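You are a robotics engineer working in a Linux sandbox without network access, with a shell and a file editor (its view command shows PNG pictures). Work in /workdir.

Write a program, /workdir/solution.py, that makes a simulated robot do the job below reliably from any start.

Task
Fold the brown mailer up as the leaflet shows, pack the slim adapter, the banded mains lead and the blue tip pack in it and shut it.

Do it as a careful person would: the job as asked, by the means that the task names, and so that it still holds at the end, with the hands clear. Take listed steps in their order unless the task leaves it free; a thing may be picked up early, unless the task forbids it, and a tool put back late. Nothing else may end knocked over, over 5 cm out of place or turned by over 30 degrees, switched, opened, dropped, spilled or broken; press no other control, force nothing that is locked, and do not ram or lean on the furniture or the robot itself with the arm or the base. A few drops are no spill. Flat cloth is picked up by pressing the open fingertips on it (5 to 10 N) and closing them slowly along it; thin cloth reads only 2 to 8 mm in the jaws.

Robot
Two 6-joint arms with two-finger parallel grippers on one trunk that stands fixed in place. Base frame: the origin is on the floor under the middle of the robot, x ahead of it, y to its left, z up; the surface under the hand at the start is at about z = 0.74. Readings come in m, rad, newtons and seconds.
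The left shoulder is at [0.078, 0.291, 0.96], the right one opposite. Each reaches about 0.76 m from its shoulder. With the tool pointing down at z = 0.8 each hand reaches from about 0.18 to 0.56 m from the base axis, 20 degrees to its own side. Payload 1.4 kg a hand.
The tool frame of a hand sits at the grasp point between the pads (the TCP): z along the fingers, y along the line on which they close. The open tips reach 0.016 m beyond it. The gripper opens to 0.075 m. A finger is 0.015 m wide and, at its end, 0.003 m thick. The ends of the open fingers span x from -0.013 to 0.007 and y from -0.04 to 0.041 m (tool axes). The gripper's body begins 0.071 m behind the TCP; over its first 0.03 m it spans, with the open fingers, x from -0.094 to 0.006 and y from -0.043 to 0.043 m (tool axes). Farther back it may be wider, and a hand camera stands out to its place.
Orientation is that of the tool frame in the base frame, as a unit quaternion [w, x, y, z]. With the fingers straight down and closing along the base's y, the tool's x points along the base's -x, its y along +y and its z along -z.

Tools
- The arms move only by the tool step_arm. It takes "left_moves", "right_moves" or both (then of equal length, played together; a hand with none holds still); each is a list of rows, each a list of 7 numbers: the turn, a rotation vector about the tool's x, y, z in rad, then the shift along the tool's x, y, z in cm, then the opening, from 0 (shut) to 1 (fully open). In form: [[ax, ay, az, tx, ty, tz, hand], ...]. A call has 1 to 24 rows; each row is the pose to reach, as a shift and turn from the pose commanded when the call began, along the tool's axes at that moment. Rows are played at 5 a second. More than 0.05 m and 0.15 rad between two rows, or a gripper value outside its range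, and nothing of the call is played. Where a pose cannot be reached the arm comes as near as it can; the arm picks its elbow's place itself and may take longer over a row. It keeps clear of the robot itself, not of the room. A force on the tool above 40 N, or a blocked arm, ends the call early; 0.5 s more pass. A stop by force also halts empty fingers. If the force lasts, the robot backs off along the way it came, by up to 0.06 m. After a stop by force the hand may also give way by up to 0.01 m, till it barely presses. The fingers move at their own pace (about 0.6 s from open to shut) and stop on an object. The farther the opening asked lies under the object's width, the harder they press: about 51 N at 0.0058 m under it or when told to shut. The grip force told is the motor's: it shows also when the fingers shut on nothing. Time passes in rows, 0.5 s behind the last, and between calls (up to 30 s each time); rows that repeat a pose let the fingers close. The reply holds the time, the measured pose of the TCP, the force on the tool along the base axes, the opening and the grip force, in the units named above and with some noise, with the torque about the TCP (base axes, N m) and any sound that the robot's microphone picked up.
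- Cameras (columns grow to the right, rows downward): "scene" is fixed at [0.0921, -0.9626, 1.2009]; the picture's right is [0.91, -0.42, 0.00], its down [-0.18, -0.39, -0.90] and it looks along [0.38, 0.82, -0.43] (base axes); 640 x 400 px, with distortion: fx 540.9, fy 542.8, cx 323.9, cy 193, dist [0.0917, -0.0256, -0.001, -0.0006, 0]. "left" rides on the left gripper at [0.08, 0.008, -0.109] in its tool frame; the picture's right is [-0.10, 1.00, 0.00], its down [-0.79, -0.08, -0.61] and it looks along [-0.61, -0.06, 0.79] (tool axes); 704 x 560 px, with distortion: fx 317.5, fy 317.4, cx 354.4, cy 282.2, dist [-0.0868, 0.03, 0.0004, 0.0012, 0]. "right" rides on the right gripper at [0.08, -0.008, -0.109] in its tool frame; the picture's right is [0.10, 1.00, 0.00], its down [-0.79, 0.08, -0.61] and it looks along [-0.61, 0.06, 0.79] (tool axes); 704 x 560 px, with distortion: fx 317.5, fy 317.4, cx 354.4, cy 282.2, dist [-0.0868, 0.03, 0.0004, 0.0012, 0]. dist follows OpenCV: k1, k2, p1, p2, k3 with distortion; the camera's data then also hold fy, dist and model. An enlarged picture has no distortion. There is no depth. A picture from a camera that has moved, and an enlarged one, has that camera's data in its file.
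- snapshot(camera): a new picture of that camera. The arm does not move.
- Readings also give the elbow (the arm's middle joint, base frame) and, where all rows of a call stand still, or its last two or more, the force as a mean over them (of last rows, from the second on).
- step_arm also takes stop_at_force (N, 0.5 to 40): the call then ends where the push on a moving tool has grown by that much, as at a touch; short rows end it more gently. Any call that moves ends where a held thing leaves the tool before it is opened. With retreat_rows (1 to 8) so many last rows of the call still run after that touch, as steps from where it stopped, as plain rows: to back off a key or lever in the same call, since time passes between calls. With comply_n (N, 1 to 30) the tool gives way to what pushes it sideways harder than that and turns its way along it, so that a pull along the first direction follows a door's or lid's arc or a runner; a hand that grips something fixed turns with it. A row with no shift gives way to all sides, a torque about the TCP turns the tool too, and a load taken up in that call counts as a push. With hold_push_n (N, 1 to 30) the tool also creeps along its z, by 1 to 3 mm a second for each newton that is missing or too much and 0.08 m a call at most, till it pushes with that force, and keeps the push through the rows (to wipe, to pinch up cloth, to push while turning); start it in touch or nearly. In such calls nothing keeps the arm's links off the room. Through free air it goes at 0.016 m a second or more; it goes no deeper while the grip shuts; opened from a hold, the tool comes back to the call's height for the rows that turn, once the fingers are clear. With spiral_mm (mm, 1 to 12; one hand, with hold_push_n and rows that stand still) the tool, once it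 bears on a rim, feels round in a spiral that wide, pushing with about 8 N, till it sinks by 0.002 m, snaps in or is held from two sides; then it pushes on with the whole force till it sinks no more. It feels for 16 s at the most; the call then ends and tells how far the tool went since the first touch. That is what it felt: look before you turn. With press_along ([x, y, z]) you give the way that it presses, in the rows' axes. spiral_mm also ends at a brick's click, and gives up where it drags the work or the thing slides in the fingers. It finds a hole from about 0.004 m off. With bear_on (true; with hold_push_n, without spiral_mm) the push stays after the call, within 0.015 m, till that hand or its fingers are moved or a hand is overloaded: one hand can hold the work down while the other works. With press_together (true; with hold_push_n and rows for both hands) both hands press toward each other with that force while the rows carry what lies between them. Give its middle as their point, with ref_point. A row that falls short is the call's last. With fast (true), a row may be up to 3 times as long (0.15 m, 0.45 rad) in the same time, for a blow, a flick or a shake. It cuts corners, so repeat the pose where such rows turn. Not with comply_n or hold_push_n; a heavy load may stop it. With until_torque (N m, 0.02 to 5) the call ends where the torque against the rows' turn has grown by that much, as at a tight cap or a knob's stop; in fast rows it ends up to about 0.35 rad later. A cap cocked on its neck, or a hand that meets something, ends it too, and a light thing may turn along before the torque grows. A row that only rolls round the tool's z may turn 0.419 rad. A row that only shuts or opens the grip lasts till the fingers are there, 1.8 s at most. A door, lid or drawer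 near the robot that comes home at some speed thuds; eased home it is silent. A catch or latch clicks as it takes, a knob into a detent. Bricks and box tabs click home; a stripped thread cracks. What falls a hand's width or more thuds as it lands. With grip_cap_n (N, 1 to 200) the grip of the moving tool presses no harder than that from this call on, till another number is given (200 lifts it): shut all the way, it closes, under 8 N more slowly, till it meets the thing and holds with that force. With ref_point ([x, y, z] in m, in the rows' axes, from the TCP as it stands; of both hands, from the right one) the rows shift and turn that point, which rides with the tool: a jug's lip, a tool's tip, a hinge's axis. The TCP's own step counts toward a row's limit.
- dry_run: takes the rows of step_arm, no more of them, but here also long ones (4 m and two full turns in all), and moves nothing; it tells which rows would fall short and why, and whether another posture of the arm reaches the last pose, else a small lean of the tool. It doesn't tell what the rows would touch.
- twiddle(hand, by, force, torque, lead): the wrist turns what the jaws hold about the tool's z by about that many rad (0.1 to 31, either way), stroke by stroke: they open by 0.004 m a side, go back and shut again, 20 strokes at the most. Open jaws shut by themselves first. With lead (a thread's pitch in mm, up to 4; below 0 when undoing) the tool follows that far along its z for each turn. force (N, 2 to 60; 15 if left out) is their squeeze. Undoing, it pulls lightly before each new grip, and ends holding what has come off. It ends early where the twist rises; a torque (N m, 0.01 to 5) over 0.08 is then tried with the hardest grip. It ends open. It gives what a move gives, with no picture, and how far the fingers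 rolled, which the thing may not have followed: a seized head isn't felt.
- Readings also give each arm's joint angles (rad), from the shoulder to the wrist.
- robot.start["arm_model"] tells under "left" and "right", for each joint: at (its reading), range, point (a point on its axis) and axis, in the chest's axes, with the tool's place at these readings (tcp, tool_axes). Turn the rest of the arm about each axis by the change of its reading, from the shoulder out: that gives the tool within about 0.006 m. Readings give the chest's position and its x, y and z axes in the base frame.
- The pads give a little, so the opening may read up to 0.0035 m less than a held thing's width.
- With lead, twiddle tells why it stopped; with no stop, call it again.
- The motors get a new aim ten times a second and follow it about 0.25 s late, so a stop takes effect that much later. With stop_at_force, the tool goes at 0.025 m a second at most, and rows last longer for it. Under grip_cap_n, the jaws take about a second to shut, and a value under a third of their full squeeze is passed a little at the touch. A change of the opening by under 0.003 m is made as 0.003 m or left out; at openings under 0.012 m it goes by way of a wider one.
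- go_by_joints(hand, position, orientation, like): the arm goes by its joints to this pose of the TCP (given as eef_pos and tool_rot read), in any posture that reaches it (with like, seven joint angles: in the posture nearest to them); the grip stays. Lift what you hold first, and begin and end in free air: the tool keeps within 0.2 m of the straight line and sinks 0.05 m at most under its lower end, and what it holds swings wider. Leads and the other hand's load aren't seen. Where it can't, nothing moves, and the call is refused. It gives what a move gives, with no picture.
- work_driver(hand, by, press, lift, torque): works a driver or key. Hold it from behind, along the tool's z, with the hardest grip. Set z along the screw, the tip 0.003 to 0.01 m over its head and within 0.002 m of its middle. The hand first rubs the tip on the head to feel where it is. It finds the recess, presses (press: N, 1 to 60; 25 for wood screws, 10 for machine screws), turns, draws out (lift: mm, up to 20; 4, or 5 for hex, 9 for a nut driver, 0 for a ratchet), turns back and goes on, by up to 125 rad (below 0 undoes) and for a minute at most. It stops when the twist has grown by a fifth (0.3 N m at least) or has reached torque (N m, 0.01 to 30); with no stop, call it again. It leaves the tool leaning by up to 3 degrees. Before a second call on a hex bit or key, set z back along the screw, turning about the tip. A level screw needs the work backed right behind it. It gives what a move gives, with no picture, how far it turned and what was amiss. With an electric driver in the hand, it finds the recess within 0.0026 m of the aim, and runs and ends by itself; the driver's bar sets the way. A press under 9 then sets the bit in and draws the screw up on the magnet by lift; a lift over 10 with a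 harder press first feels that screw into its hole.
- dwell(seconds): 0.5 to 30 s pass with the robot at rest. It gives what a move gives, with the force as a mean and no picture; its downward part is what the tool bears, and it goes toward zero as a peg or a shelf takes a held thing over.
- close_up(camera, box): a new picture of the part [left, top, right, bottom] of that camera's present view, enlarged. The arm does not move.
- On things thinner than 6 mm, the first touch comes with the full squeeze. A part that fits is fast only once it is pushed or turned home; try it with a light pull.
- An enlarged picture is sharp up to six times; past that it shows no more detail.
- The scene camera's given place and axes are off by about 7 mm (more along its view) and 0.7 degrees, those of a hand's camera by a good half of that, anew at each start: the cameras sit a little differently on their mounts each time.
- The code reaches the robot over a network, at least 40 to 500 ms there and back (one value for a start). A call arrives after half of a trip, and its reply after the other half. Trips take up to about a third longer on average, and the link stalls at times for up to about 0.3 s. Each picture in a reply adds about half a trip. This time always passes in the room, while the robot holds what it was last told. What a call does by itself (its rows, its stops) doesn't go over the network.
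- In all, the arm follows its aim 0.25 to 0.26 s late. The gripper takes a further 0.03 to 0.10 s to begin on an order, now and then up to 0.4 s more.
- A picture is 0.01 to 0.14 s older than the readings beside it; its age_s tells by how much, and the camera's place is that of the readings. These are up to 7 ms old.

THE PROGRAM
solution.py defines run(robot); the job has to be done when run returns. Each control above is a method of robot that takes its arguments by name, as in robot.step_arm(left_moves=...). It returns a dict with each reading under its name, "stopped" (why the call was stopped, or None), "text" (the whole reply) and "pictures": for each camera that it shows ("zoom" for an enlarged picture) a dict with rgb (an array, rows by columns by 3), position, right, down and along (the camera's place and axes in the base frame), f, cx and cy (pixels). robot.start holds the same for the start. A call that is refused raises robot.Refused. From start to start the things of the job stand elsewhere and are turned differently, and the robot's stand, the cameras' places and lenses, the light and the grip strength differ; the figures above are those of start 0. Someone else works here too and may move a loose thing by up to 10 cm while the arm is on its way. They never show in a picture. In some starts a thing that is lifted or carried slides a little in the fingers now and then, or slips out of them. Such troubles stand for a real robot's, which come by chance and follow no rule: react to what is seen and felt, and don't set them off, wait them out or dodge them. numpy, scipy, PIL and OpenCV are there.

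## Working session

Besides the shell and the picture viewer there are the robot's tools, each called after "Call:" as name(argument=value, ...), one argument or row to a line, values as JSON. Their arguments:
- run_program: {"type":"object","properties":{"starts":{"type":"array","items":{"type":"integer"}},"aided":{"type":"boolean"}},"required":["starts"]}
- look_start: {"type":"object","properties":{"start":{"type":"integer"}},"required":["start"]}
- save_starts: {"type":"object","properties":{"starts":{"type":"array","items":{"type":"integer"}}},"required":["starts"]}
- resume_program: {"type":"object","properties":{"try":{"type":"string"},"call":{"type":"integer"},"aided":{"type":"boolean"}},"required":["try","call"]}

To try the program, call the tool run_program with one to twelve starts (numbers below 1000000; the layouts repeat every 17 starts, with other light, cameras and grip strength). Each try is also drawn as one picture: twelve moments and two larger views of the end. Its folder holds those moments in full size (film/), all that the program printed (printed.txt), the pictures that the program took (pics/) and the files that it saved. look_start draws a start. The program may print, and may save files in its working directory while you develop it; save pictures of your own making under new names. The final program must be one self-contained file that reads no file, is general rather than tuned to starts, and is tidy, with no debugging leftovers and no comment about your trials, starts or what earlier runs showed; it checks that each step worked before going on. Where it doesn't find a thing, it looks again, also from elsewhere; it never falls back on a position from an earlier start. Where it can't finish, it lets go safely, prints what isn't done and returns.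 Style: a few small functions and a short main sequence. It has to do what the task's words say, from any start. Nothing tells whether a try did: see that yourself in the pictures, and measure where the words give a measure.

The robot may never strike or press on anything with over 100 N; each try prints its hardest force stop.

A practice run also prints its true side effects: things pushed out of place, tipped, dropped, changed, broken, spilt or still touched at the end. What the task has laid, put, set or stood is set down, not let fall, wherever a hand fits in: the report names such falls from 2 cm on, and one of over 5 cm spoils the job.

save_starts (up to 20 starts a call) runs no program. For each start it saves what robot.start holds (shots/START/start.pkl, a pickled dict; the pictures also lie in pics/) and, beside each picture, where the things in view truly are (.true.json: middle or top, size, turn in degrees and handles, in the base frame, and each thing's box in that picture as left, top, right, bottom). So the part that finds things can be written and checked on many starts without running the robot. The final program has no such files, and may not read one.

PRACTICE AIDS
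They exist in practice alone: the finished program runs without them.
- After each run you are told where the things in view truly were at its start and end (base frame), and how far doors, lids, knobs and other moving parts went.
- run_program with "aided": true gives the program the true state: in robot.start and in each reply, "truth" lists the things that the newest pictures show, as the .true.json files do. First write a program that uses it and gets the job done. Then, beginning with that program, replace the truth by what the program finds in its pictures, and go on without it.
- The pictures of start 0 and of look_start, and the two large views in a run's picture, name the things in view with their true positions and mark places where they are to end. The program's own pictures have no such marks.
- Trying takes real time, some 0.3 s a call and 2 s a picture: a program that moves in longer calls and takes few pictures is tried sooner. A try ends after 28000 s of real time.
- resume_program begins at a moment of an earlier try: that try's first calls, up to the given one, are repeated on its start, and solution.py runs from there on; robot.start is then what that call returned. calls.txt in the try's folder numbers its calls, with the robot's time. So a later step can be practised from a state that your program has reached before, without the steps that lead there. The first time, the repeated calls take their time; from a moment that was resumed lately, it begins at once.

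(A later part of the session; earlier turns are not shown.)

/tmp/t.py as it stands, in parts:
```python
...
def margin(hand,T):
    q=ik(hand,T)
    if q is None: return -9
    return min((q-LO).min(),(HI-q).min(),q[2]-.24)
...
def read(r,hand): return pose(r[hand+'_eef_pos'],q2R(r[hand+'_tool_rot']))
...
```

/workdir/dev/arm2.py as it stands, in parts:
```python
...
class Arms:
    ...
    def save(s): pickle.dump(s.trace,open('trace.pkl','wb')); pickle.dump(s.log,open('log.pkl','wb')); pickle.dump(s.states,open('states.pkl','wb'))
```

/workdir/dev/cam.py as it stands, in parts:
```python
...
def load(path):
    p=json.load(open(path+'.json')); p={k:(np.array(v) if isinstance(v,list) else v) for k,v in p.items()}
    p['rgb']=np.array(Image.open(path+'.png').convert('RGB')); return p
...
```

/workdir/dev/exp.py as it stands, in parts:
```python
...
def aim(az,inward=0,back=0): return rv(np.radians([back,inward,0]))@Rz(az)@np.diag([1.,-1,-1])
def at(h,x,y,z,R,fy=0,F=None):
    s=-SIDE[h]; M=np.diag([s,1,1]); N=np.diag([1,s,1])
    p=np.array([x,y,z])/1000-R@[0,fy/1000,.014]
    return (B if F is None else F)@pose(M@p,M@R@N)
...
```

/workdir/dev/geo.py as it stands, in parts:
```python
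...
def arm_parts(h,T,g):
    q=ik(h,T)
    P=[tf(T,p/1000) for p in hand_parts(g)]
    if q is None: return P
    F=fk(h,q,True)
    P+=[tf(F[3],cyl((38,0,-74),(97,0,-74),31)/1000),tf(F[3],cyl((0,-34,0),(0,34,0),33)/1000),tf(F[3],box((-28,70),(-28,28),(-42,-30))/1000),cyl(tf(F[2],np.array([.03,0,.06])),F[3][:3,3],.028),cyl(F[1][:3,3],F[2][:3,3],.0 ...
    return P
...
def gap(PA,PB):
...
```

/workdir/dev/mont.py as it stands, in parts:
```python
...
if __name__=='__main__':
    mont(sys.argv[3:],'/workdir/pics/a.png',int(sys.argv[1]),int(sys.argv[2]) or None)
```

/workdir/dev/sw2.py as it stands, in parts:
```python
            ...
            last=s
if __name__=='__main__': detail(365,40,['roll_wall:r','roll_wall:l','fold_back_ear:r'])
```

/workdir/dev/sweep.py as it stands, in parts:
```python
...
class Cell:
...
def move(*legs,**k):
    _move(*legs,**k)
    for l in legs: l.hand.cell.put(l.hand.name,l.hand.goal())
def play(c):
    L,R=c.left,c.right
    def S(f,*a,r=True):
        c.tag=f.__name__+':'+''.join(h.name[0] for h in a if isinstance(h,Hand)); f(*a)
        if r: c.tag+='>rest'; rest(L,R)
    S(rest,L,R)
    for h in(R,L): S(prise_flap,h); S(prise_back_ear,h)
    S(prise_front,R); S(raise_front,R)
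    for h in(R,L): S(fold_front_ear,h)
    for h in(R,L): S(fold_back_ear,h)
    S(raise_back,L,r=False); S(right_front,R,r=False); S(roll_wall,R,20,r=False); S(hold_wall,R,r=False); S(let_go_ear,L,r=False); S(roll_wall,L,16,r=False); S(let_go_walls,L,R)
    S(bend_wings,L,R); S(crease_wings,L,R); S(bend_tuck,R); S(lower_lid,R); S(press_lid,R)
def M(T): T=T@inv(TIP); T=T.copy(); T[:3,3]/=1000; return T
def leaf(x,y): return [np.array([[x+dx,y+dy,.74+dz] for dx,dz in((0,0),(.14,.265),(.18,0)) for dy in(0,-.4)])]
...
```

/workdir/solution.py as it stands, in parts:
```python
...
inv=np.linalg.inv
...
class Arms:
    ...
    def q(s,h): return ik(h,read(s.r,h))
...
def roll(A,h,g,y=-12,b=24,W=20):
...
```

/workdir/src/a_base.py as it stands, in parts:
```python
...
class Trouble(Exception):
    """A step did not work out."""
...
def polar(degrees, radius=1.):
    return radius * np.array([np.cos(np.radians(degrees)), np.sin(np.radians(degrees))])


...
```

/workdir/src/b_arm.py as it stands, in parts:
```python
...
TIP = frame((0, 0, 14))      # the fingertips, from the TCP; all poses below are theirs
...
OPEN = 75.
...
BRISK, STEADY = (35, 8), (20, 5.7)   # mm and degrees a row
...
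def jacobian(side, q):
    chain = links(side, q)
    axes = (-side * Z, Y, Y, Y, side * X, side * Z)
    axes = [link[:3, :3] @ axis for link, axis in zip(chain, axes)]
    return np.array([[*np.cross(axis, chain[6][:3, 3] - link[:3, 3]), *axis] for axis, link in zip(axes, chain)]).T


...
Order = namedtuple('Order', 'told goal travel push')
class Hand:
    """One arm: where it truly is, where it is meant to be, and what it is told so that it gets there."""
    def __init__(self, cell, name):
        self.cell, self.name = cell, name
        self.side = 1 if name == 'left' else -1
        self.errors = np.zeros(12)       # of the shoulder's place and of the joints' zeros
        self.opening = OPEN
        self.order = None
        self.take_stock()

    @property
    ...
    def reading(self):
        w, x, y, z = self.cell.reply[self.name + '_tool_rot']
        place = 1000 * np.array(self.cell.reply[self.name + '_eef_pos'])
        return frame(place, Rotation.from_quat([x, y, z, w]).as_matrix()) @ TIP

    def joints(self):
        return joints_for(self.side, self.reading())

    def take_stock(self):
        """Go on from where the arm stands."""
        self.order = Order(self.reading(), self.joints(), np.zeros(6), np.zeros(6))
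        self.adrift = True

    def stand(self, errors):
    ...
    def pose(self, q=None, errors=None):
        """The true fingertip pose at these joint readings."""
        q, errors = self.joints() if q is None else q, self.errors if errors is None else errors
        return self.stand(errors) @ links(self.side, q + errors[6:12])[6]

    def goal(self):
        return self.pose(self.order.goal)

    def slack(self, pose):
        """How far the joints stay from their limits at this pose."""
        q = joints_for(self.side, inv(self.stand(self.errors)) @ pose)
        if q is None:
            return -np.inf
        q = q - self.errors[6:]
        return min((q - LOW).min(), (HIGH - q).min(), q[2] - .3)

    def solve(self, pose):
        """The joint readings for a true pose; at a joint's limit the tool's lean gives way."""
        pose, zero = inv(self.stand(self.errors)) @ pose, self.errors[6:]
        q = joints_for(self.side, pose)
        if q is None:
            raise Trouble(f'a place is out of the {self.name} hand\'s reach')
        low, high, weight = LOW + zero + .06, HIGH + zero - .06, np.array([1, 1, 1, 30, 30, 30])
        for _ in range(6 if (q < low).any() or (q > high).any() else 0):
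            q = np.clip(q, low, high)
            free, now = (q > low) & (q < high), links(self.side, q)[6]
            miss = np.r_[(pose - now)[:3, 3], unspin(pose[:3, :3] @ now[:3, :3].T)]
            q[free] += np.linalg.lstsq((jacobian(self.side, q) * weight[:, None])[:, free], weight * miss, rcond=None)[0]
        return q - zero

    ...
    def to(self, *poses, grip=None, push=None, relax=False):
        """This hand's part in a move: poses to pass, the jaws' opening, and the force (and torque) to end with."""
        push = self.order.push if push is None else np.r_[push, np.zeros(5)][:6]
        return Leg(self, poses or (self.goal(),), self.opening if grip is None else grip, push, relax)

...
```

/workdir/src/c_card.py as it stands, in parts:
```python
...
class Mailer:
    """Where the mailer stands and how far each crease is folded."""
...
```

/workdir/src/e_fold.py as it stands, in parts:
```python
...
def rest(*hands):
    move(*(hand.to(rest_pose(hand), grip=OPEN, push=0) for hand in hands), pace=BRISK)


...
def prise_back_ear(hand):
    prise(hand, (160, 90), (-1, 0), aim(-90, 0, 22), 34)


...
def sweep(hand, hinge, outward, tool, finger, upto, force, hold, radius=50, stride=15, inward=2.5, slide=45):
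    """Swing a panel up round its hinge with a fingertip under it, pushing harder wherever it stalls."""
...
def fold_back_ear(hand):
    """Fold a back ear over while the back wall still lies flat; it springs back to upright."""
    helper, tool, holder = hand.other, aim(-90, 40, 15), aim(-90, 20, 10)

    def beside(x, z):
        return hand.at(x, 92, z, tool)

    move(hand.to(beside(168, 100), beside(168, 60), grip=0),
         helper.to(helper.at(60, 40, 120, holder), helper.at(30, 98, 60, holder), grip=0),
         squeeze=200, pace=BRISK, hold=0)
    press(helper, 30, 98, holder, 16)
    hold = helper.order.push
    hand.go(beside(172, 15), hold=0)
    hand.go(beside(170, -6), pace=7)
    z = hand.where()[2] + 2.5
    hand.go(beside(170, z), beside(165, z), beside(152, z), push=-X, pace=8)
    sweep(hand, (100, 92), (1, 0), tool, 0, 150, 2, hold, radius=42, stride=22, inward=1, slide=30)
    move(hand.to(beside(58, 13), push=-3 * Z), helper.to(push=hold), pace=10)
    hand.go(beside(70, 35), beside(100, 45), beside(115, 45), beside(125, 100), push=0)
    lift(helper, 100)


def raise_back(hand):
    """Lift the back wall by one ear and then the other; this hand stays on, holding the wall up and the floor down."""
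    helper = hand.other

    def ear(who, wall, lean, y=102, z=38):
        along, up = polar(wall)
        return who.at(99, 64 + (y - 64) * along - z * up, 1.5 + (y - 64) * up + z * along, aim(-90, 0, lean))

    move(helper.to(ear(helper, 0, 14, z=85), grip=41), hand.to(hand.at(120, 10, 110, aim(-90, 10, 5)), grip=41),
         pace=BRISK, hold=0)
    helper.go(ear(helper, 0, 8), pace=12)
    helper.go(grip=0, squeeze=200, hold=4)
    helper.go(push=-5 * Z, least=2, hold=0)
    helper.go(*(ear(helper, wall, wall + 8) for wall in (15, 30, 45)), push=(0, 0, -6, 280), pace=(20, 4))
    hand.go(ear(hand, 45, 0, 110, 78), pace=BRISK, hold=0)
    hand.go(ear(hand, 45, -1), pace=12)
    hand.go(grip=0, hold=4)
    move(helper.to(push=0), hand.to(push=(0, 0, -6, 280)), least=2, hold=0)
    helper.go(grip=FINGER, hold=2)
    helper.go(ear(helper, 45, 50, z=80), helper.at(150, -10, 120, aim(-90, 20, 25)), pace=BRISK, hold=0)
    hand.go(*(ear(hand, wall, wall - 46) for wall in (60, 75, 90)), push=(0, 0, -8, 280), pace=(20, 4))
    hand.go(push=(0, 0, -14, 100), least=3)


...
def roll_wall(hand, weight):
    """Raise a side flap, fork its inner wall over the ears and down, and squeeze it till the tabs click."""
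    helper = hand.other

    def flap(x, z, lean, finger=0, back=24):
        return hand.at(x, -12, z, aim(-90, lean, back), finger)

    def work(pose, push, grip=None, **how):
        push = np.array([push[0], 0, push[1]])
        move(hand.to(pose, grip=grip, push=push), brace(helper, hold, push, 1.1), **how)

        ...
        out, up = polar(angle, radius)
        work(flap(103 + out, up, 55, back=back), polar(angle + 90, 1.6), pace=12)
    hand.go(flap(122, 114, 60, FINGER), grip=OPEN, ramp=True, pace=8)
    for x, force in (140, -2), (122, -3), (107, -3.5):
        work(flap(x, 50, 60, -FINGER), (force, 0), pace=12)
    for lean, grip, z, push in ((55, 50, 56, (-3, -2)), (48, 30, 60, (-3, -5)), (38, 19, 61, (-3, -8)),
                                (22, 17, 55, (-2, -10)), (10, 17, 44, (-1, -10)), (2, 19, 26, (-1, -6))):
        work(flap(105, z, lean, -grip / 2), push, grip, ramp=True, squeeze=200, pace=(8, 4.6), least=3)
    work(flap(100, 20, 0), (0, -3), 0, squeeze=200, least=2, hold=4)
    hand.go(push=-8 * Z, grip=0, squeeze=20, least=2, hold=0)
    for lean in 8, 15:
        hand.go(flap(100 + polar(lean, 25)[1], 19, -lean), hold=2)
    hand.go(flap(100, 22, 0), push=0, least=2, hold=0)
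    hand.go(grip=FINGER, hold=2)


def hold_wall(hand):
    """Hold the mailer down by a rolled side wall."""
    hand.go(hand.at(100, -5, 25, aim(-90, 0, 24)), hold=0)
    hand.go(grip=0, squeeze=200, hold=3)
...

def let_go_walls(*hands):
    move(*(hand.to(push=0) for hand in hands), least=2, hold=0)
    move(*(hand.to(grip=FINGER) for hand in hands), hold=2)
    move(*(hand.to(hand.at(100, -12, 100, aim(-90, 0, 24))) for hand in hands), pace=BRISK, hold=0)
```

```bash
cd /workdir/src && python3 - <<'EOF'
import re
s=open('e_fold.py').read()
s=s.replace("helper, tool, holder = hand.other, aim(-90, 40, 15), aim(-90, 20, 10)","helper, tool, holder = hand.other, aim(-90, 40, 32), aim(-90, 20, 10)")
s=s.replace("return hand.at(x, 92, z, tool)","return hand.at(x, 88, z, tool)").replace("sweep(hand, (100, 92), (1, 0)","sweep(hand, (100, 88), (1, 0)")
s=s.replace("""    def ear(who, wall, lean, y=102, z=38):
        along, up = polar(wall)
        return who.at(99, 64 + (y - 64) * along - z * up, 1.5 + (y - 64) * up + z * along, aim(-90, 0, lean))
""","""    def ear(who, wall, lean, y=102, z=38, inward=0):
        along, up = polar(wall)
        return who.at(99, 64 + (y - 64) * along - z * up, 1.5 + (y - 64) * up + z * along, aim(-90, inward, lean))
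""")
s=s.replace("    hand.go(push=(0, 0, -14, 100), least=3)\n","    hand.go(ear(hand, 90, 44, inward=5), push=(0, 0, -14, 100), least=3)\n")
s=s.replace('''    work(flap(100, 20, 0), (0, -3), 0, squeeze=200, least=2, hold=4)
    hand.go(push=-8 * Z, grip=0, squeeze=20, least=2, hold=0)
    for lean in 8, 15:
        hand.go(flap(100 + polar(lean, 25)[1], 19, -lean), hold=2)
    hand.go(flap(100, 22, 0), push=0, least=2, hold=0)
    hand.go(grip=FINGER, hold=2)
''','''    work(flap(100, 20, 0), (0, -3), 0, squeeze=200, least=2, hold=4)


def click_wall(hand):
    """Tip the rolled wall inward, so that its tabs drop into their slots."""
    hand.go(push=-8 * Z, grip=0, squeeze=20, least=2, hold=0)
    for lean in 8, 15:
        hand.go(hand.at(100 + polar(lean, 25)[1], -12, 19, aim(-90, -lean, 24)), hold=2)
    hand.go(hand.at(100, -12, 22, aim(-90, 0, 24)), push=0, least=2, hold=0)
    hand.go(grip=FINGER, hold=2)
''').replace('''fork its inner wall over the ears and down, and squeeze it till the tabs click."""''','''fork its inner wall over the ears and down, and squeeze the two walls together."""''')
s=s.replace('''def let_go_walls(*hands):
    move(*(hand.to(push=0) for hand in hands), least=2, hold=0)
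    move(*(hand.to(grip=FINGER) for hand in hands), hold=2)
    move(*(hand.to(hand.at(100, -12, 100, aim(-90, 0, 24))) for hand in hands), pace=BRISK, hold=0)
''','''def let_go_wall(hand):
    hand.go(push=0, least=2, hold=0)
    hand.go(grip=FINGER, hold=2)
    hand.go(hand.at(100, -12, 100, aim(-90, 0, 24)), pace=BRISK, hold=0)
    rest(hand)
''')
open('e_fold.py','w').write(s)
s=open('../dev/sweep.py').read()
s=s.replace("S(roll_wall,R,20,r=False); S(hold_wall","S(roll_wall,R,20,r=False); S(click_wall,R,r=False); S(hold_wall").replace("S(let_go_walls,L,R)","S(let_go_wall,R,r=False); S(click_wall,L,r=False); S(let_go_wall,L)")
open('../dev/sweep.py','w').write(s)
EOF
cd ../dev; (python3 sweep.py "[(365,20),(365,40),(365,60)]" > a.txt & python3 sweep.py "[(365,90),(375,60),(375,90)]" > b.txt; wait; cat a.txt b.txt)
```

```text
== 365 20 calls 269 rows 1390
   prise_back_ear:r  leaf2
   fold_front_ear:r  arm34
   fold_front_ear:l  arm34
   fold_back_ear:r  leaf0
   click_wall:r  arm31
== 365 40 calls 269 rows 1392
   prise_back_ear:r  leaf17
   fold_front_ear:r  arm34
   fold_front_ear:l  arm34
   fold_back_ear:r  leaf0
   click_wall:r  arm33
== 365 60 calls 269 rows 1389
   fold_front_ear:r  arm34
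   fold_front_ear:l  arm34
   fold_back_ear:r  leaf3
   bend_wings:lr  m0.16l6
TROUBLE prise_back_ear:r a place is out of the right hand's reach
== 365 90 calls 16 rows 91
   rest:lr  m0.20r4
   prise_back_ear:r  m-9.00r1
== 375 60 calls 269 rows 1389
   fold_front_ear:r  arm34
   fold_front_ear:l  arm34
   fold_back_ear:r  leaf0
   bend_wings:lr  m0.17l6
TROUBLE prise_back_ear:r a place is out of the right hand's reach
== 375 90 calls 14 rows 77
   rest:lr  m0.20r4
   prise_back_ear:r  m-9.00r1
```

```bash
cd /workdir/dev && cat > t10.py <<'EOF'
from sweep import *
c=Cell(365,50); h=c.right
path=[(170,0),(152,0),(148,20),(140,35),(120,43),(100,45),(80,40),(58,13)]
res=[]
for az in(-150,-135,-120,-105,-90,-75,-60,-45,-30,0):
  for i in(25,33,40):
    for b in(15,25,35,45):
      lf=1;m=9;low=1;pl=1
      for x,z in path:
        T=h.at(x,86,z,aim(az,i,b)); A=geo.arm_parts('right',M(T),0); m=min(m,base1.margin('right',M(T))); lf=min(lf,geo.gap(A,leaf(.453,-.149))[0]); low=min(low,min(p[:,2].min() for k,p in enumerate(A) if k not in(0,5))-.74)
      res.append((round(lf*1000),round(m,2),round(low*1000),az,i,b))
for r in sorted(res,reverse=True):
    if r[1]>.2 and r[0]>6: print(r,end=' ')
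EOF
python3 t10.py
```

```text
(23, np.float64(0.65), -4, -75, 25, 45) (22, np.float64(0.79), 15, -60, 25, 35) (22, np.float64(0.64), -4, -60, 25, 45) (21, np.float64(0.63), -4, -45, 25, 45) (21, np.float64(0.6), -16, -60, 33, 45) (20, np.float64(0.79), 14, -75, 25, 35) (20, np.float64(0.77), 15, -45, 25, 35) (20, np.float64(0.75), 5, -60, 33, 35) (20, np.float64(0.62), 2, -30, 25, 45) (20, np.float64(0.6), -14, -75, 33, 45) (20, np.float64(0.59), 10, 0, 25, 45) (19, np.float64(0.95), 18, -45, 25, 25) (19, np.float64(0.75), 14, -30, 25, 35) (19, np.float64(0.69), 14, 0, 25, 35) (19, np.float64(0.58), -16, -45, 33, 45) (19, np.float64(0.48), -28, -60, 40, 45) (18, np.float64(0.92), 17, -30, 25, 25) (18, np.float64(0.84), 17, 0, 25, 25) (18, np.float64(0.73), 5, -45, 33, 35) (18, np.float64(0.73), -7, -60, 40, 35) (18, np.float64(0.64), 1, -90, 25, 45) (18, np.float64(0.55), -13, -30, 33, 45) (18, np.float64(0.46), 8, 0, 33, 45) (18, np.float64(0.45), -28, -45, 40, 45) (17, np.float64(1.12), 20, -30, 25, 15) (17, np.float64(0.95), 19, 0, 25, 15) (17, np.float64(0.9), 15, -45, 33, 25) (17, np.float64(0.7), 6, -30, 33, 35) (17, np.float64(0.7), -9, -45, 40, 35) (17, np.float64(0.64), 11, 0, 33, 35) (17, np.float64(0.49), -24, -75, 40, 45) (17, np.float64(0.42), -27, -30, 40, 45) (16, np.float64(0.87), 8, -45, 40, 25) (16, np.float64(0.86), 15, -30, 33, 25) (16, np.float64(0.78), 14, 0, 33, 25) (16, np.float64(0.76), 10, -75, 33, 35) (16, np.float64(0.67), -9, -30, 40, 35) (16, np.float64(0.32), -7, 0, 40, 45) (15, np.float64(0.61), 5, 0, 40, 35) (14, np.float64(1.06), 18, -30, 33, 15) (14, np.float64(0.93), 17, 0, 33, 15) (14, np.float64(0.83), 8, -30, 40, 25) (14, np.float64(0.79), 14, -90, 25, 35) (14, np.float64(0.74), 12, 0, 40, 25) (14, np.float64(0.59), -6, -90, 33, 45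) (13, np.float64(0.75), 0, -75, 40, 35) (13, np.float64(0.64), 10, -105, 25, 45) (12, np.float64(0.94), 15, -30, 40, 15) (11, np.float64(1.15), 20, -45, 25, 15) (11, np.float64(0.97), 17, -60, 25, 25) (11, np.float64(0.92), 14, 0, 40, 15) (11, np.float64(0.48), -13, -90, 40, 45) (10, np.float64(0.77), 11, -90, 33, 35) (10, np.float64(0.63), 10, -120, 25, 45) (10, np.float64(0.57), 7, -105, 33, 45) (9, np.float64(0.61), 11, -135, 25, 45) (8, np.float64(0.92), 15, -60, 33, 25) (8, np.float64(0.78), 14, -105, 25, 35) (8, np.float64(0.47), 12, -150, 25, 45) (7, np.float64(0.97), 17, -75, 25, 25) (7, np.float64(0.9), 12, -60, 40, 25) (7, np.float64(0.54), 8, -120, 33, 45) (7, np.float64(0.46), 3, -105, 40, 45) 
```

```bash
cd /workdir/src && sed -i 's/hand.other, aim(-90, 40, 32), aim(-90, 20, 10)/hand.other, aim(-80, 35, 33), aim(-90, 20, 10)/; s/prise(hand, (160, 90), (-1, 0), aim(-90, 0, 22), 34)/prise(hand, (160, 90), (-1, 0), aim(-90, 0, 26), 34)/' e_fold.py && python3 - <<'EOF'
s=open('b_arm.py').read()
s=s.replace('''        self.errors = np.zeros(12)       # of the shoulder's place and of the joints' zeros
        self.opening = OPEN
        self.order = None
        self.take_stock()
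''','''        self.errors = np.zeros(18)       # of the shoulder's place, the joints' zeros and the camera's mount
        self.opening = OPEN
        self.order, self.adrift = None, True
        self.take_stock()
''')
s=s.replace('''        """Go on from where the arm stands."""
        self.order = Order(self.reading(), self.joints(), np.zeros(6), np.zeros(6))
        self.adrift = True
''','''        """Go on from where the arm stands; what it was last told is then known only roughly."""
        self.order, self.adrift = Order(self.reading(), self.joints(), np.zeros(6), np.zeros(6)), True

    def anchor(self):
        """In free air: give the present order as an absolute pose, so that relative rows start from a known one."""
        if self.adrift:
            tcp = self.order.told @ inv(TIP)
            self.cell.call('go_by_joints', hand=self.name, position=(tcp[:3, 3] / 1000).tolist(),
                           orientation=np.roll(Rotation.from_matrix(tcp[:3, :3]).as_quat(), 1).tolist(),
                           like=self.cell.reply[self.name + '_joint angles'])
            self.adrift = False
''')
s=s.replace("q = q - self.errors[6:]\n","q = q - self.errors[6:12]\n").replace("@ pose, self.errors[6:]\n","@ pose, self.errors[6:12]\n")
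s=s.replace('''            q[free] += np.linalg.lstsq((jacobian(self.side, q) * weight[:, None])[:, free], weight * miss, rcond=None)[0]
''','''            rates = jacobian(self.side, q)[:, free]
            q[free] += np.linalg.lstsq(rates * weight[:, None], weight * miss, rcond=None)[0]
''')
open('b_arm.py','w').write(s)
EOF
cat > z_cell.py <<'EOF'

# ---------------------------------------------------------------- the job

class Cell:
    """The robot with its two hands, and what is known of the mailer."""

    def __init__(self, robot):
        self.robot, self.reply, self.mailer = robot, robot.start, Mailer()
        self.left, self.right = Hand(self, 'left'), Hand(self, 'right')
        self.hands = self.left, self.right

    def call(self, control, **arguments):
        try:
            reply = getattr(self.robot, control)(**arguments)
        except self.robot.Refused as refusal:
            raise Trouble(str(refusal))
        if 'left_eef_pos' in reply:
            self.reply = reply
        return reply

EOF
cd .. && (cat src/a_base.py src/b_arm.py src/c_card.py src/z_cell.py; cat <<'EOF'
import pickle
def run(robot):
    c=Cell(robot); log=[]
    def snap(tag):
        for h in c.hands:
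            r=c.call('snapshot',camera=h.name); log.append(dict(tag=tag,hand=h.name,shot=r['pictures'][h.name],q=h.joints(),order=h.order._asdict(),truth=r.get('truth')))
    def say(t): print(t,round(c.reply['t'],1),*[np.round(1000*(h.joints()-h.order.goal)).astype(int) for h in c.hands],*[np.round((h.pose()-h.goal())[:3,3],1) for h in c.hands])
    for h in c.hands: log.append(dict(tag='start',hand=h.name,shot=robot.start['pictures'][h.name],q=h.joints(),truth=robot.start.get('truth')))
    for i,v in enumerate([(150,-20,220,aim(-90,5,15)),(330,-40,220,aim(-85,10,0)),(340,20,220,aim(-90,5,25)),(240,0,200,aim(-20,20,5)),(170,-40,170,aim(-75,12,15)),(150,20,110,aim(-90,0,10)),(130,-60,110,aim(0,25,15)),(150,0,160,aim(0,50,0)),(200,-10,100,aim(-90,45,20)),(160,40,120,aim(-90,-5,30))]):
        move(*(h.to(h.at(*v)) for h in c.hands),pace=BRISK,hold=2); say(i)
        if i==0:
            for h in c.hands: h.anchor()
            say('anchor')
        snap(i)
    pickle.dump(log,open('log.pkl','wb'))
EOF
) > solution.py
```

```text
(no output)
```

Call:
run_program(
  starts=[3,8,10,15],
  aided=true,
)

```text
start 3: the program ran to its end; ended at 35 s after 32 calls; force stops 0; side effects: none; picture: runs/077_start3/film.png
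truly, at the start (base frame, m): brown mailer middle [0.364, 0.133, 0.741], turned -55.0 degrees; slim adapter middle [0.296, 0.535, 0.753], turned -3.0 degrees; brown mailer inside top [0.368, 0.135, 0.743], turned -55.0 degrees; banded mains lead middle [0.319, 0.426, 0.749], turned 30.0 degrees; blue tip pack middle [0.304, -0.165, 0.749], turned 117.0 degrees; brown mailer front wall middle [0.284, 0.077, 0.741], turned to 0.0 degrees (shut 90.0, open 0.0); brown mailer right front ear middle [0.358, -0.028, 0.741], turned to -0.0 degrees (shut 90.0, open 0.0); brown mailer left back ear middle [0.371, 0.294, 0.741], turned to 0.0 degrees (shut 90.0, open 0.0); brown mailer left lid wing middle [0.458, 0.34, 0.741], turned to 0.0 degrees (shut 90.0, open 0.0); brown mailer left inner wall middle [0.244, 0.307, 0.741], turned to 0.0 degrees (shut 90.0, open 0.0); brown mailer left wall top middle [0.265, 0.276, 0.741], turned to 0.0 degrees (shut 90.0, open 0.0); brown mailer left outer wall middle [0.286, 0.246, 0.741], turned to 0.0 degrees (shut 90.0, open 0.0); brown mailer right outer wall middle [0.443, 0.02, 0.741], turned to 0.0 degrees (shut 90.0, open 0.0); brown mailer left front ear middle [0.212, 0.183, 0.741], turned to -0.0 degrees (shut 90.0, open 0.0); brown mailer right wall top middle [0.464, -0.011, 0.741], turned to 0.0 degrees (shut 90.0, open 0.0); tape measure middle [0.395, 0.625, 0.773], turned -20.0 degrees
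truly, at the end (base frame, m): brown mailer middle [0.364, 0.133, 0.741], turned -55.0 degrees; slim adapter middle [0.296, 0.535, 0.753], turned -3.0 degrees; brown mailer inside top [0.368, 0.135, 0.743], turned -55.0 degrees; banded mains lead middle [0.319, 0.426, 0.749], turned 30.0 degrees; blue tip pack middle [0.304, -0.165, 0.749], turned 117.0 degrees; brown mailer back wall middle [0.445, 0.189, 0.741], turned to -0.0 degrees (shut 90.0, open 0.0); brown mailer right back ear middle [0.517, 0.082, 0.741], turned to 0.0 degrees (shut 90.0, open 0.0); brown mailer lid middle [0.524, 0.243, 0.741], turned to -0.0 degrees (shut 90.0, open 0.0); brown mailer right inner wall middle [0.485, -0.041, 0.741], turned to 0.0 degrees (shut 90.0, open 0.0); brown mailer right outer wall middle [0.443, 0.02, 0.741], turned to 0.0 degrees (shut 90.0, open 0.0); brown mailer left back ear middle [0.371, 0.294, 0.741], turned to 0.0 degrees (shut 90.0, open 0.0); brown mailer right front ear middle [0.358, -0.028, 0.741], turned to -0.0 degrees (shut 90.0, open 0.0); brown mailer front wall middle [0.284, 0.077, 0.741], turned to 0.0 degrees (shut 90.0, open 0.0); brown mailer left outer wall middle [0.286, 0.246, 0.741], turned to 0.0 degrees (shut 90.0, open 0.0); brown mailer right wall top middle [0.464, -0.011, 0.741], turned to 0.0 degrees (shut 90.0, open 0.0); brown mailer right lid wing middle [0.592, 0.147, 0.741], turned to 0.0 degrees (shut 90.0, open 0.0)
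truly, parts that move: brown mailer front wall turns from 90 (shut) to 0 (open) degrees: 0 at the start, 0 to 0 on the way, 0 at the end; brown mailer right front ear turns from 90 (shut) to 0 (open) degrees: -0 at the start, -0 to -0 on the way, -0 at the end; brown mailer left back ear turns from 90 (shut) to 0 (open) degrees: 0 at the start, 0 to 0 on the way, 0 at the end; brown mailer left lid wing turns from 90 (shut) to 0 (open) degrees: 0 at the start, 0 to 0 on the way, 0 at the end; brown mailer left inner wall turns from 90 (shut) to 0 (open) degrees: 0 at the start, 0 to 0 on the way, 0 at the end; brown mailer left wall top turns from 90 (shut) to 0 (open) degrees: 0 at the start, 0 to 0 on the way, 0 at the end; brown mailer left outer wall turns from 90 (shut) to 0 (open) degrees: 0 at the start, 0 to 0 on the way, 0 at the end; brown mailer right outer wall turns from 90 (shut) to 0 (open) degrees: 0 at the start, 0 to 0 on the way, 0 at the end
0 2.7 [ 10  -4 -11   7   0   2] [ 2 -4 -5  6  2  8] [-0.4 -3.6  4.2] [-0.3  0.7  2.5]
anchor 4.5 [  8  -3 -11  -5   0   3] [ 1 -5 -3  1 -2  4] [ 2.6 -4.1  4.4] [0.1 1.1 2.5]
1 7.7 [-10  -1  -3   3   0  -1] [ -9  12 -19  17  -2  -3] [-0.3  2.8  1. ] [ 0.5 -2.6  1.5]
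2 10.4 [-8  5 -7  4 -6 -5] [-2 -9  7 -5  4  4] [0.7 2.1 0.4] [-0.9 -1.   0.8]
3 14.1 [ 6  4  2 -3  1  6] [ 0  3 -1  1 -1  6] [-0.4 -1.7 -1.6] [-0.3  0.5 -0.6]
4 17.5 [-3  4 -3 -4 -4 -7] [ 0  3 -3 -2 -2 -5] [ 1.6 -0.1 -0.1] [1.2 0.4 0.1]
5 19.9 [ 3 11 -6  1  4  1] [-2  6 -4  6  3 -2] [ 0.4 -0.5 -2.6] [-0.3 -1.6 -1.3]
6 24.3 [ 1 -1  0 -3  0  3] [ 2 -4  1 -1  1  5] [ 0.4 -0.7  0.5] [-0.   0.7  1. ]
7 26.8 [-7 -4  9 -3  1 -4] [-3  5 -3  1  2  2] [-0.4  2.6 -0.8] [ 0.6 -1.1 -1.2]
8 31.0 [-1 -5  0 -1  1  1] [ 1  8 -9 -2  3 -3] [0.9 0.6 1.4] [ 2.7 -0.5 -0.8]
9 34.1 [ 8 -4  3  2  2  2] [ 5  1 -4  7  1 -3] [-2.  -2.3  0.6] [-1.   1.3  0.4]

start 8: the program ran to its end; ended at 29 s after 32 calls; force stops 0; side effects: none; picture: runs/077_start8/film.png
truly, at the start (base frame, m): brown mailer middle [0.428, 0.16, 0.741], turned -78.0 degrees; slim adapter middle [0.454, 0.442, 0.753], turned -30.0 degrees; brown mailer inside top [0.432, 0.161, 0.743], turned -78.0 degrees; banded mains lead middle [0.571, 0.463, 0.749], turned 120.0 degrees; blue tip pack middle [0.37, -0.227, 0.749], turned 23.0 degrees; brown mailer left inner wall middle [0.382, 0.367, 0.741], turned to 0.0 degrees (shut 90.0, open 0.0); brown mailer left wall top middle [0.39, 0.331, 0.741], turned to 0.0 degrees (shut 90.0, open 0.0); brown mailer left outer wall middle [0.398, 0.294, 0.741], turned to 0.0 degrees (shut 90.0, open 0.0); brown mailer left front ear middle [0.306, 0.265, 0.741], turned to -0.0 degrees (shut 90.0, open 0.0); brown mailer right front ear middle [0.361, 0.014, 0.741], turned to -0.0 degrees (shut 90.0, open 0.0); brown mailer left back ear middle [0.495, 0.307, 0.741], turned to 0.0 degrees (shut 90.0, open 0.0); brown mailer front wall middle [0.332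, 0.139, 0.741], turned to 0.0 degrees (shut 90.0, open 0.0); brown mailer right outer wall middle [0.457, 0.026, 0.741], turned to 0.0 degrees (shut 90.0, open 0.0); brown mailer right wall top middle [0.465, -0.011, 0.741], turned to 0.0 degrees (shut 90.0, open 0.0); brown mailer right inner wall middle [0.473, -0.047, 0.741], turned to 0.0 degrees (shut 90.0, open 0.0); brown mailer left lid wing middle [0.593, 0.317, 0.741], turned to 0.0 degrees (shut 90.0, open 0.0)
truly, at the end (base frame, m): brown mailer middle [0.428, 0.16, 0.741], turned -78.0 degrees; slim adapter middle [0.454, 0.442, 0.753], turned -30.0 degrees; brown mailer inside top [0.432, 0.161, 0.743], turned -78.0 degrees; banded mains lead middle [0.571, 0.463, 0.749], turned 120.0 degrees; blue tip pack middle [0.37, -0.227, 0.749], turned 23.0 degrees; brown mailer front wall middle [0.332, 0.139, 0.741], turned to 0.0 degrees (shut 90.0, open 0.0); brown mailer back wall middle [0.524, 0.181, 0.741], turned to -0.0 degrees (shut 90.0, open 0.0); brown mailer right inner wall middle [0.473, -0.047, 0.741], turned to 0.0 degrees (shut 90.0, open 0.0); brown mailer right outer wall middle [0.457, 0.026, 0.741], turned to 0.0 degrees (shut 90.0, open 0.0); brown mailer left outer wall middle [0.398, 0.294, 0.741], turned to 0.0 degrees (shut 90.0, open 0.0); brown mailer right wall top middle [0.465, -0.011, 0.741], turned to 0.0 degrees (shut 90.0, open 0.0); brown mailer right front ear middle [0.361, 0.014, 0.741], turned to -0.0 degrees (shut 90.0, open 0.0); brown mailer left front ear middle [0.306, 0.265, 0.741], turned to -0.0 degrees (shut 90.0, open 0.0); brown mailer right back ear middle [0.55, 0.055, 0.741], turned to 0.0 degrees (shut 90.0, open 0.0); brown mailer left back ear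 middle [0.495, 0.307, 0.741], turned to 0.0 degrees (shut 90.0, open 0.0); brown mailer left wall top middle [0.39, 0.331, 0.741], turned to 0.0 degrees (shut 90.0, open 0.0)
truly, parts that move: brown mailer left inner wall turns from 90 (shut) to 0 (open) degrees: 0 at the start, 0 to 0 on the way, 0 at the end; brown mailer left wall top turns from 90 (shut) to 0 (open) degrees: 0 at the start, 0 to 0 on the way, 0 at the end; brown mailer left outer wall turns from 90 (shut) to 0 (open) degrees: 0 at the start, 0 to 0 on the way, 0 at the end; brown mailer left front ear turns from 90 (shut) to 0 (open) degrees: -0 at the start, -0 to -0 on the way, -0 at the end; brown mailer right front ear turns from 90 (shut) to 0 (open) degrees: -0 at the start, -0 to -0 on the way, -0 at the end; brown mailer left back ear turns from 90 (shut) to 0 (open) degrees: 0 at the start, 0 to 0 on the way, 0 at the end; brown mailer front wall turns from 90 (shut) to 0 (open) degrees: 0 at the start, 0 to 0 on the way, 0 at the end; brown mailer right outer wall turns from 90 (shut) to 0 (open) degrees: 0 at the start, 0 to 0 on the way, 0 at the end
0 2.4 [ 3  2 -2  1  0  5] [-4 -1 -7  4  2 -1] [-0.3 -1.4  0. ] [ 1.6 -1.4  2.2]
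anchor 3.9 [ 3  2 -4  2  0  7] [-3 -4 -3 -4  3 -1] [-0.1 -1.5  0.2] [ 2.2 -0.7  2.2]
1 6.4 [ 0 -4  2  1  0  1] [ 0 -7  6  0  0  9] [-0.9 -0.1  0.6] [-1.4  0.6  0.6]
2 8.6 [ 0  5 -2 -2 -4 -1] [ 0  0  2 -5  2  1] [ 1.1 -0.5 -0.8] [ 0.9 -0.7 -0.2]
3 11.8 [-5  7 -4  3 -3 -8] [ 2 -2  4  3 -3  4] [ 0.7  1.1 -1.1] [-2.2  1.  -0.6]
4 14.7 [-2  0 -4 -1 -1  0] [ -9  -5   1  -2  -4 -15] [ 1.6 -0.1  1.1] [ 1.3 -2.4  1.1]
5 16.5 [ -5  11 -14   8   1  -3] [ 0 -3 -3  9  1 -4] [ 2.3  1.5 -0.6] [-0.8 -0.6  1.9]
6 20.3 [ 2  1 -8  5  1  3] [ 1 -2 -2 -4  2  5] [ 1.1 -1.3  1.7] [1.6 1.2 1.6]
7 22.4 [ -3   3 -14  11   6  -1] [ 2  1  2 -5  4  6] [2.4 1.4 1.8] [-0.1 -0.1 -1.3]
8 26.0 [-2  3 -6 -1  1  0] [ -1   3   3 -15  -2   1] [2.1 0.8 0.2] [ 1.6 -0.1 -0.9]
9 28.9 [-1 -2  4 -3 -6 -4] [ 7  6 -8  6  3  1] [-0.5 -0.1 -0.5] [0.1 2.5 0. ]

start 10: the program ran to its end; ended at 28 s after 32 calls; force stops 0; side effects: none; picture: runs/077_start10/film.png
truly, at the start (base frame, m): brown mailer middle [0.269, 0.052, 0.741], turned -103.0 degrees; slim adapter middle [0.318, 0.469, 0.753], turned 101.0 degrees; brown mailer inside top [0.273, 0.051, 0.743], turned -103.0 degrees; banded mains lead middle [0.508, 0.243, 0.749], turned 123.0 degrees; blue tip pack middle [0.32, -0.291, 0.749], turned 89.0 degrees; brown mailer left inner wall middle [0.317, 0.258, 0.741], turned to 0.0 degrees (shut 90.0, open 0.0); brown mailer right outer wall middle [0.238, -0.082, 0.741], turned to 0.0 degrees (shut 90.0, open 0.0); brown mailer left wall top middle [0.309, 0.222, 0.741], turned to 0.0 degrees (shut 90.0, open 0.0); brown mailer right back ear middle [0.334, -0.095, 0.741], turned to 0.0 degrees (shut 90.0, open 0.0); brown mailer right wall top middle [0.23, -0.119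, 0.741], turned to 0.0 degrees (shut 90.0, open 0.0); brown mailer left outer wall middle [0.3, 0.186, 0.741], turned to 0.0 degrees (shut 90.0, open 0.0); brown mailer back wall middle [0.365, 0.03, 0.741], turned to -0.0 degrees (shut 90.0, open 0.0); brown mailer right inner wall middle [0.221, -0.154, 0.741], turned to 0.0 degrees (shut 90.0, open 0.0); brown mailer right front ear middle [0.146, -0.052, 0.741], turned to -0.0 degrees (shut 90.0, open 0.0); brown mailer left front ear middle [0.204, 0.199, 0.741], turned to -0.0 degrees (shut 90.0, open 0.0); brown mailer front wall middle [0.174, 0.074, 0.741], turned to 0.0 degrees (shut 90.0, open 0.0)
truly, at the end (base frame, m): brown mailer middle [0.269, 0.052, 0.741], turned -103.0 degrees; slim adapter middle [0.318, 0.469, 0.753], turned 101.0 degrees; brown mailer inside top [0.273, 0.051, 0.743], turned -103.0 degrees; banded mains lead middle [0.508, 0.243, 0.749], turned 123.0 degrees; blue tip pack middle [0.32, -0.291, 0.749], turned 89.0 degrees; brown mailer left back ear middle [0.392, 0.155, 0.741], turned to 0.0 degrees (shut 90.0, open 0.0); brown mailer right lid wing middle [0.433, -0.107, 0.741], turned to 0.0 degrees (shut 90.0, open 0.0); brown mailer left lid wing middle [0.486, 0.122, 0.741], turned to 0.0 degrees (shut 90.0, open 0.0); brown mailer right back ear middle [0.334, -0.095, 0.741], turned to 0.0 degrees (shut 90.0, open 0.0); brown mailer left outer wall middle [0.3, 0.186, 0.741], turned to 0.0 degrees (shut 90.0, open 0.0); brown mailer left wall top middle [0.309, 0.222, 0.741], turned to 0.0 degrees (shut 90.0, open 0.0); brown mailer back wall middle [0.365, 0.03, 0.741], turned to -0.0 degrees (shut 90.0, open 0.0); brown mailer left inner wall middle [0.317, 0.258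, 0.741], turned to 0.0 degrees (shut 90.0, open 0.0); brown mailer lid middle [0.459, 0.008, 0.741], turned to -0.0 degrees (shut 90.0, open 0.0); brown mailer right wall top middle [0.23, -0.119, 0.741], turned to 0.0 degrees (shut 90.0, open 0.0); brown mailer right outer wall middle [0.238, -0.082, 0.741], turned to 0.0 degrees (shut 90.0, open 0.0)
truly, parts that move: brown mailer left inner wall turns from 90 (shut) to 0 (open) degrees: 0 at the start, 0 to 0 on the way, 0 at the end; brown mailer right outer wall turns from 90 (shut) to 0 (open) degrees: 0 at the start, 0 to 0 on the way, 0 at the end; brown mailer left wall top turns from 90 (shut) to 0 (open) degrees: 0 at the start, 0 to 0 on the way, 0 at the end; brown mailer right back ear turns from 90 (shut) to 0 (open) degrees: 0 at the start, 0 to 0 on the way, 0 at the end; brown mailer right wall top turns from 90 (shut) to 0 (open) degrees: 0 at the start, 0 to 0 on the way, 0 at the end; brown mailer left outer wall turns from 90 (shut) to 0 (open) degrees: 0 at the start, 0 to 0 on the way, 0 at the end; brown mailer back wall turns from 90 (shut) to 0 (open) degrees: -0 at the start, -0 to -0 on the way, -0 at the end; brown mailer right inner wall turns from 90 (shut) to 0 (open) degrees: 0 at the start, 0 to 0 on the way, 0 at the end
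0 2.0 [ 5  1  0 -1  4 -1] [-4  5 -8  2  0  6] [-0.4 -1.  -0.3] [ 2.  -0.2  0.7]
anchor 3.5 [ 5  1 -1  0  4  2] [-5  3  2 -4 -1  5] [-0.2 -1.1 -0.3] [ 1.2 -0.9 -1.3]
1 5.8 [-6 -3 10 -7 -2 -2] [-3 -5 11 -9  0  8] [-1.   1.4 -1.8] [-0.8 -0.3 -1.3]
2 8.0 [-1  1 -5  6  8  3] [-1  5 -2  2  0 -4] [-0.4  1.6  0.8] [-0.1 -0.7 -1.2]
3 11.2 [ -6   2  -5   5  -8 -11] [ 0  5 -6  2 -3  2] [0.8 0.6 0.8] [0.8 0.6 0. ]
4 14.0 [ 0 -6 11 -6  6  3] [-3  1 -3  4 -1 -6] [-1.2  1.4 -1.1] [ 0.3 -1.   0.3]
5 15.7 [-2 -1  5 -3  1 -6] [ 6  2  5 -3  3  2] [-0.5  1.3 -0.7] [-1.7  1.  -1.8]
6 19.5 [ 0 -3 -2  6 -4  1] [ 6  5  2 -8  1  7] [-0.6 -0.5  1. ] [-0.7  1.8 -1.5]
7 21.4 [-1  2 -8  8  0 -2] [ -5   3   4 -13   4   6] [1.  0.3 1.4] [ 2.  -1.9 -2.1]
8 25.0 [-1  8 -4  1  1 -4] [-5  4 -1 -4 -2 -6] [ 0.5  0.7 -1.8] [ 1.2 -1.6 -0.6]
9 27.5 [ 2 -2 -3  3 -3  2] [ 2 -2 -1  1 -3 -6] [-0.1 -1.5  1.2] [-0.3  1.1  0.9]

start 15: the program ran to its end; ended at 33 s after 32 calls; force stops 0; side effects: none; picture: runs/077_start15/film.png
truly, at the start (base frame, m): brown mailer middle [0.364, 0.13, 0.741], turned -119.0 degrees; slim adapter middle [0.307, 0.48, 0.753], turned -176.0 degrees; brown mailer inside top [0.367, 0.128, 0.743], turned -119.0 degrees; banded mains lead middle [0.466, 0.464, 0.749], turned 108.0 degrees; blue tip pack middle [0.368, -0.137, 0.749], turned 19.0 degrees; brown mailer right outer wall middle [0.297, 0.009, 0.741], turned to 0.0 degrees (shut 90.0, open 0.0); brown mailer right wall top middle [0.279, -0.023, 0.741], turned to 0.0 degrees (shut 90.0, open 0.0); brown mailer left front ear middle [0.341, 0.289, 0.741], turned to -0.0 degrees (shut 90.0, open 0.0); brown mailer right inner wall middle [0.261, -0.056, 0.741], turned to 0.0 degrees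 (shut 90.0, open 0.0); brown mailer right front ear middle [0.217, 0.064, 0.741], turned to -0.0 degrees (shut 90.0, open 0.0); brown mailer right back ear middle [0.386, -0.03, 0.741], turned to 0.0 degrees (shut 90.0, open 0.0); brown mailer left outer wall middle [0.43, 0.25, 0.741], turned to 0.0 degrees (shut 90.0, open 0.0); brown mailer left wall top middle [0.448, 0.283, 0.741], turned to 0.0 degrees (shut 90.0, open 0.0); brown mailer front wall middle [0.278, 0.177, 0.741], turned to 0.0 degrees (shut 90.0, open 0.0); brown mailer left inner wall middle [0.466, 0.315, 0.741], turned to 0.0 degrees (shut 90.0, open 0.0); brown mailer back wall middle [0.45, 0.082, 0.741], turned to -0.0 degrees (shut 90.0, open 0.0)
truly, at the end (base frame, m): brown mailer middle [0.364, 0.13, 0.741], turned -119.0 degrees; slim adapter middle [0.307, 0.48, 0.753], turned -176.0 degrees; brown mailer inside top [0.367, 0.128, 0.743], turned -119.0 degrees; banded mains lead middle [0.466, 0.464, 0.749], turned 108.0 degrees; blue tip pack middle [0.368, -0.137, 0.749], turned 19.0 degrees; brown mailer back wall middle [0.45, 0.082, 0.741], turned to -0.0 degrees (shut 90.0, open 0.0); brown mailer left outer wall middle [0.43, 0.25, 0.741], turned to 0.0 degrees (shut 90.0, open 0.0); brown mailer left back ear middle [0.51, 0.196, 0.741], turned to 0.0 degrees (shut 90.0, open 0.0); brown mailer right lid wing middle [0.478, -0.067, 0.741], turned to 0.0 degrees (shut 90.0, open 0.0); brown mailer right back ear middle [0.386, -0.03, 0.741], turned to 0.0 degrees (shut 90.0, open 0.0); brown mailer left wall top middle [0.448, 0.283, 0.741], turned to 0.0 degrees (shut 90.0, open 0.0); brown mailer front wall middle [0.278, 0.177, 0.741], turned to 0.0 degrees (shut 90.0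, open 0.0); brown mailer left front ear middle [0.341, 0.289, 0.741], turned to -0.0 degrees (shut 90.0, open 0.0); brown mailer left inner wall middle [0.466, 0.315, 0.741], turned to 0.0 degrees (shut 90.0, open 0.0); brown mailer lid middle [0.534, 0.036, 0.741], turned to -0.0 degrees (shut 90.0, open 0.0); brown mailer left lid wing middle [0.591, 0.138, 0.741], turned to 0.0 degrees (shut 90.0, open 0.0)
truly, parts that move: brown mailer right outer wall turns from 90 (shut) to 0 (open) degrees: 0 at the start, 0 to 0 on the way, 0 at the end; brown mailer right wall top turns from 90 (shut) to 0 (open) degrees: 0 at the start, 0 to 0 on the way, 0 at the end; brown mailer left front ear turns from 90 (shut) to 0 (open) degrees: -0 at the start, -0 to -0 on the way, -0 at the end; brown mailer right inner wall turns from 90 (shut) to 0 (open) degrees: 0 at the start, 0 to 0 on the way, 0 at the end; brown mailer right front ear turns from 90 (shut) to 0 (open) degrees: -0 at the start, -0 to -0 on the way, -0 at the end; brown mailer right back ear turns from 90 (shut) to 0 (open) degrees: 0 at the start, 0 to 0 on the way, 0 at the end; brown mailer left outer wall turns from 90 (shut) to 0 (open) degrees: 0 at the start, 0 to 0 on the way, 0 at the end; brown mailer left wall top turns from 90 (shut) to 0 (open) degrees: 0 at the start, 0 to 0 on the way, 0 at the end
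0 2.3 [ 2  3 -7  3  0  2] [-6 -2 -3 -4 -3 -4] [ 0.6 -1.2  1.1] [ 2.3 -0.9  1.6]
anchor 4.0 [ 2  2 -7  2  1  2] [-6 -3 -1 -7 -4 -6] [ 1.  -1.2  1.3] [ 2.5 -0.5  1.6]
1 7.0 [-4 -4  3  0 -2 -5] [-10   2  -6   9  -1  -4] [-0.8  0.8  0.5] [-0.9 -2.7  1.1]
2 9.6 [ 3  6 -8  7  2  2] [-3 -2 -5  0  5  7] [ 0.4 -0.5  0.1] [ 1.  -1.7  2. ]
3 13.3 [-2 -2  1  0 -2  2] [-2  4 -2  4 -6 -4] [-0.4  0.2  0.5] [-0.5  0.4 -0.7]
4 16.6 [-4 -2  2 -1 -2 -2] [ 3  4 -2 -5  2  2] [ 0.1  1.1 -0. ] [ 1.3  1.1 -0.6]
5 18.8 [-3  9 -6  2  6  0] [-1  1  7  2  0  1] [ 1.4  2.  -1.8] [-2.5 -1.5 -1.8]
6 23.0 [-3 -1 -1  1 -3 -2] [-2  1  1 -8 -8 -7] [0.3 0.1 0.6] [1.1 1.5 0.2]
7 25.5 [-6 -4  0 -4  0  3] [-10   6 -11  15   4 -10] [1.9 1.7 1.4] [ 1.8 -3.8  0. ]
8 29.5 [-1 -1  2 -2  1 -3] [-2  3  0 -6 -4 -2] [-0.2  0.3 -0.3] [ 0.8 -0.2 -0.3]
9 32.5 [-1 -5  1  0 -6 -2] [ 0 -1 -2  8 -4 -3] [-0.3 -0.5  1.3] [-1.1 -0.1  0.3]
```

```bash
cd /workdir; ls -d runs/077*; cat runs/077_start3/printed.txt | head -30
```

```text
runs/077_start10
runs/077_start15
runs/077_start3
runs/077_start8
0 2.7 [ 10  -4 -11   7   0   2] [ 2 -4 -5  6  2  8] [-0.4 -3.6  4.2] [-0.3  0.7  2.5]
anchor 4.5 [  8  -3 -11  -5   0   3] [ 1 -5 -3  1 -2  4] [ 2.6 -4.1  4.4] [0.1 1.1 2.5]
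1 7.7 [-10  -1  -3   3   0  -1] [ -9  12 -19  17  -2  -3] [-0.3  2.8  1. ] [ 0.5 -2.6  1.5]
2 10.4 [-8  5 -7  4 -6 -5] [-2 -9  7 -5  4  4] [0.7 2.1 0.4] [-0.9 -1.   0.8]
3 14.1 [ 6  4  2 -3  1  6] [ 0  3 -1  1 -1  6] [-0.4 -1.7 -1.6] [-0.3  0.5 -0.6]
4 17.5 [-3  4 -3 -4 -4 -7] [ 0  3 -3 -2 -2 -5] [ 1.6 -0.1 -0.1] [1.2 0.4 0.1]
5 19.9 [ 3 11 -6  1  4  1] [-2  6 -4  6  3 -2] [ 0.4 -0.5 -2.6] [-0.3 -1.6 -1.3]
6 24.3 [ 1 -1  0 -3  0  3] [ 2 -4  1 -1  1  5] [ 0.4 -0.7  0.5] [-0.   0.7  1. ]
7 26.8 [-7 -4  9 -3  1 -4] [-3  5 -3  1  2  2] [-0.4  2.6 -0.8] [ 0.6 -1.1 -1.2]
8 31.0 [-1 -5  0 -1  1  1] [ 1  8 -9 -2  3 -3] [0.9 0.6 1.4] [ 2.7 -0.5 -0.8]
9 34.1 [ 8 -4  3  2  2  2] [ 5  1 -4  7  1 -3] [-2.  -2.3  0.6] [-1.   1.3  0.4]
```

```bash
cd /workdir/dev && cat > show.py <<'EOF'
import sys,pickle,glob,numpy as np,cv2
from PIL import Image
def grid(ims,cols,w,labels=None):
    out=[]
    for i,m in enumerate(ims):
        m=cv2.resize(np.ascontiguousarray(m),(w,int(m.shape[0]*w/m.shape[1])),interpolation=cv2.INTER_AREA)
        if labels: cv2.putText(m,str(labels[i]),(4,16),0,.5,(255,255,0),1)
        out.append(m)
    H=max(m.shape[0] for m in out); out=[np.pad(m,((0,H-m.shape[0]),(0,0),(0,0))) for m in out]; out+=[0*out[0]]*(-len(out)%cols)
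    Image.fromarray(np.vstack([np.hstack(out[i:i+cols]) for i in range(0,len(out),cols)])).save('/workdir/pics/a.png')
if __name__=='__main__':
    L=pickle.load(open(glob.glob(f'/workdir/runs/{sys.argv[1]}/log.pkl')[0],'rb')); L=eval('L'+sys.argv[4]) if len(sys.argv)>4 else L
    grid([e['shot']['rgb'] for e in L],int(sys.argv[2]),int(sys.argv[3]),[f"{e['tag']} {e['hand']}" for e in L])
EOF
python3 show.py 077_start8 6 300 "[2:]"
```

```text
(no output)
```

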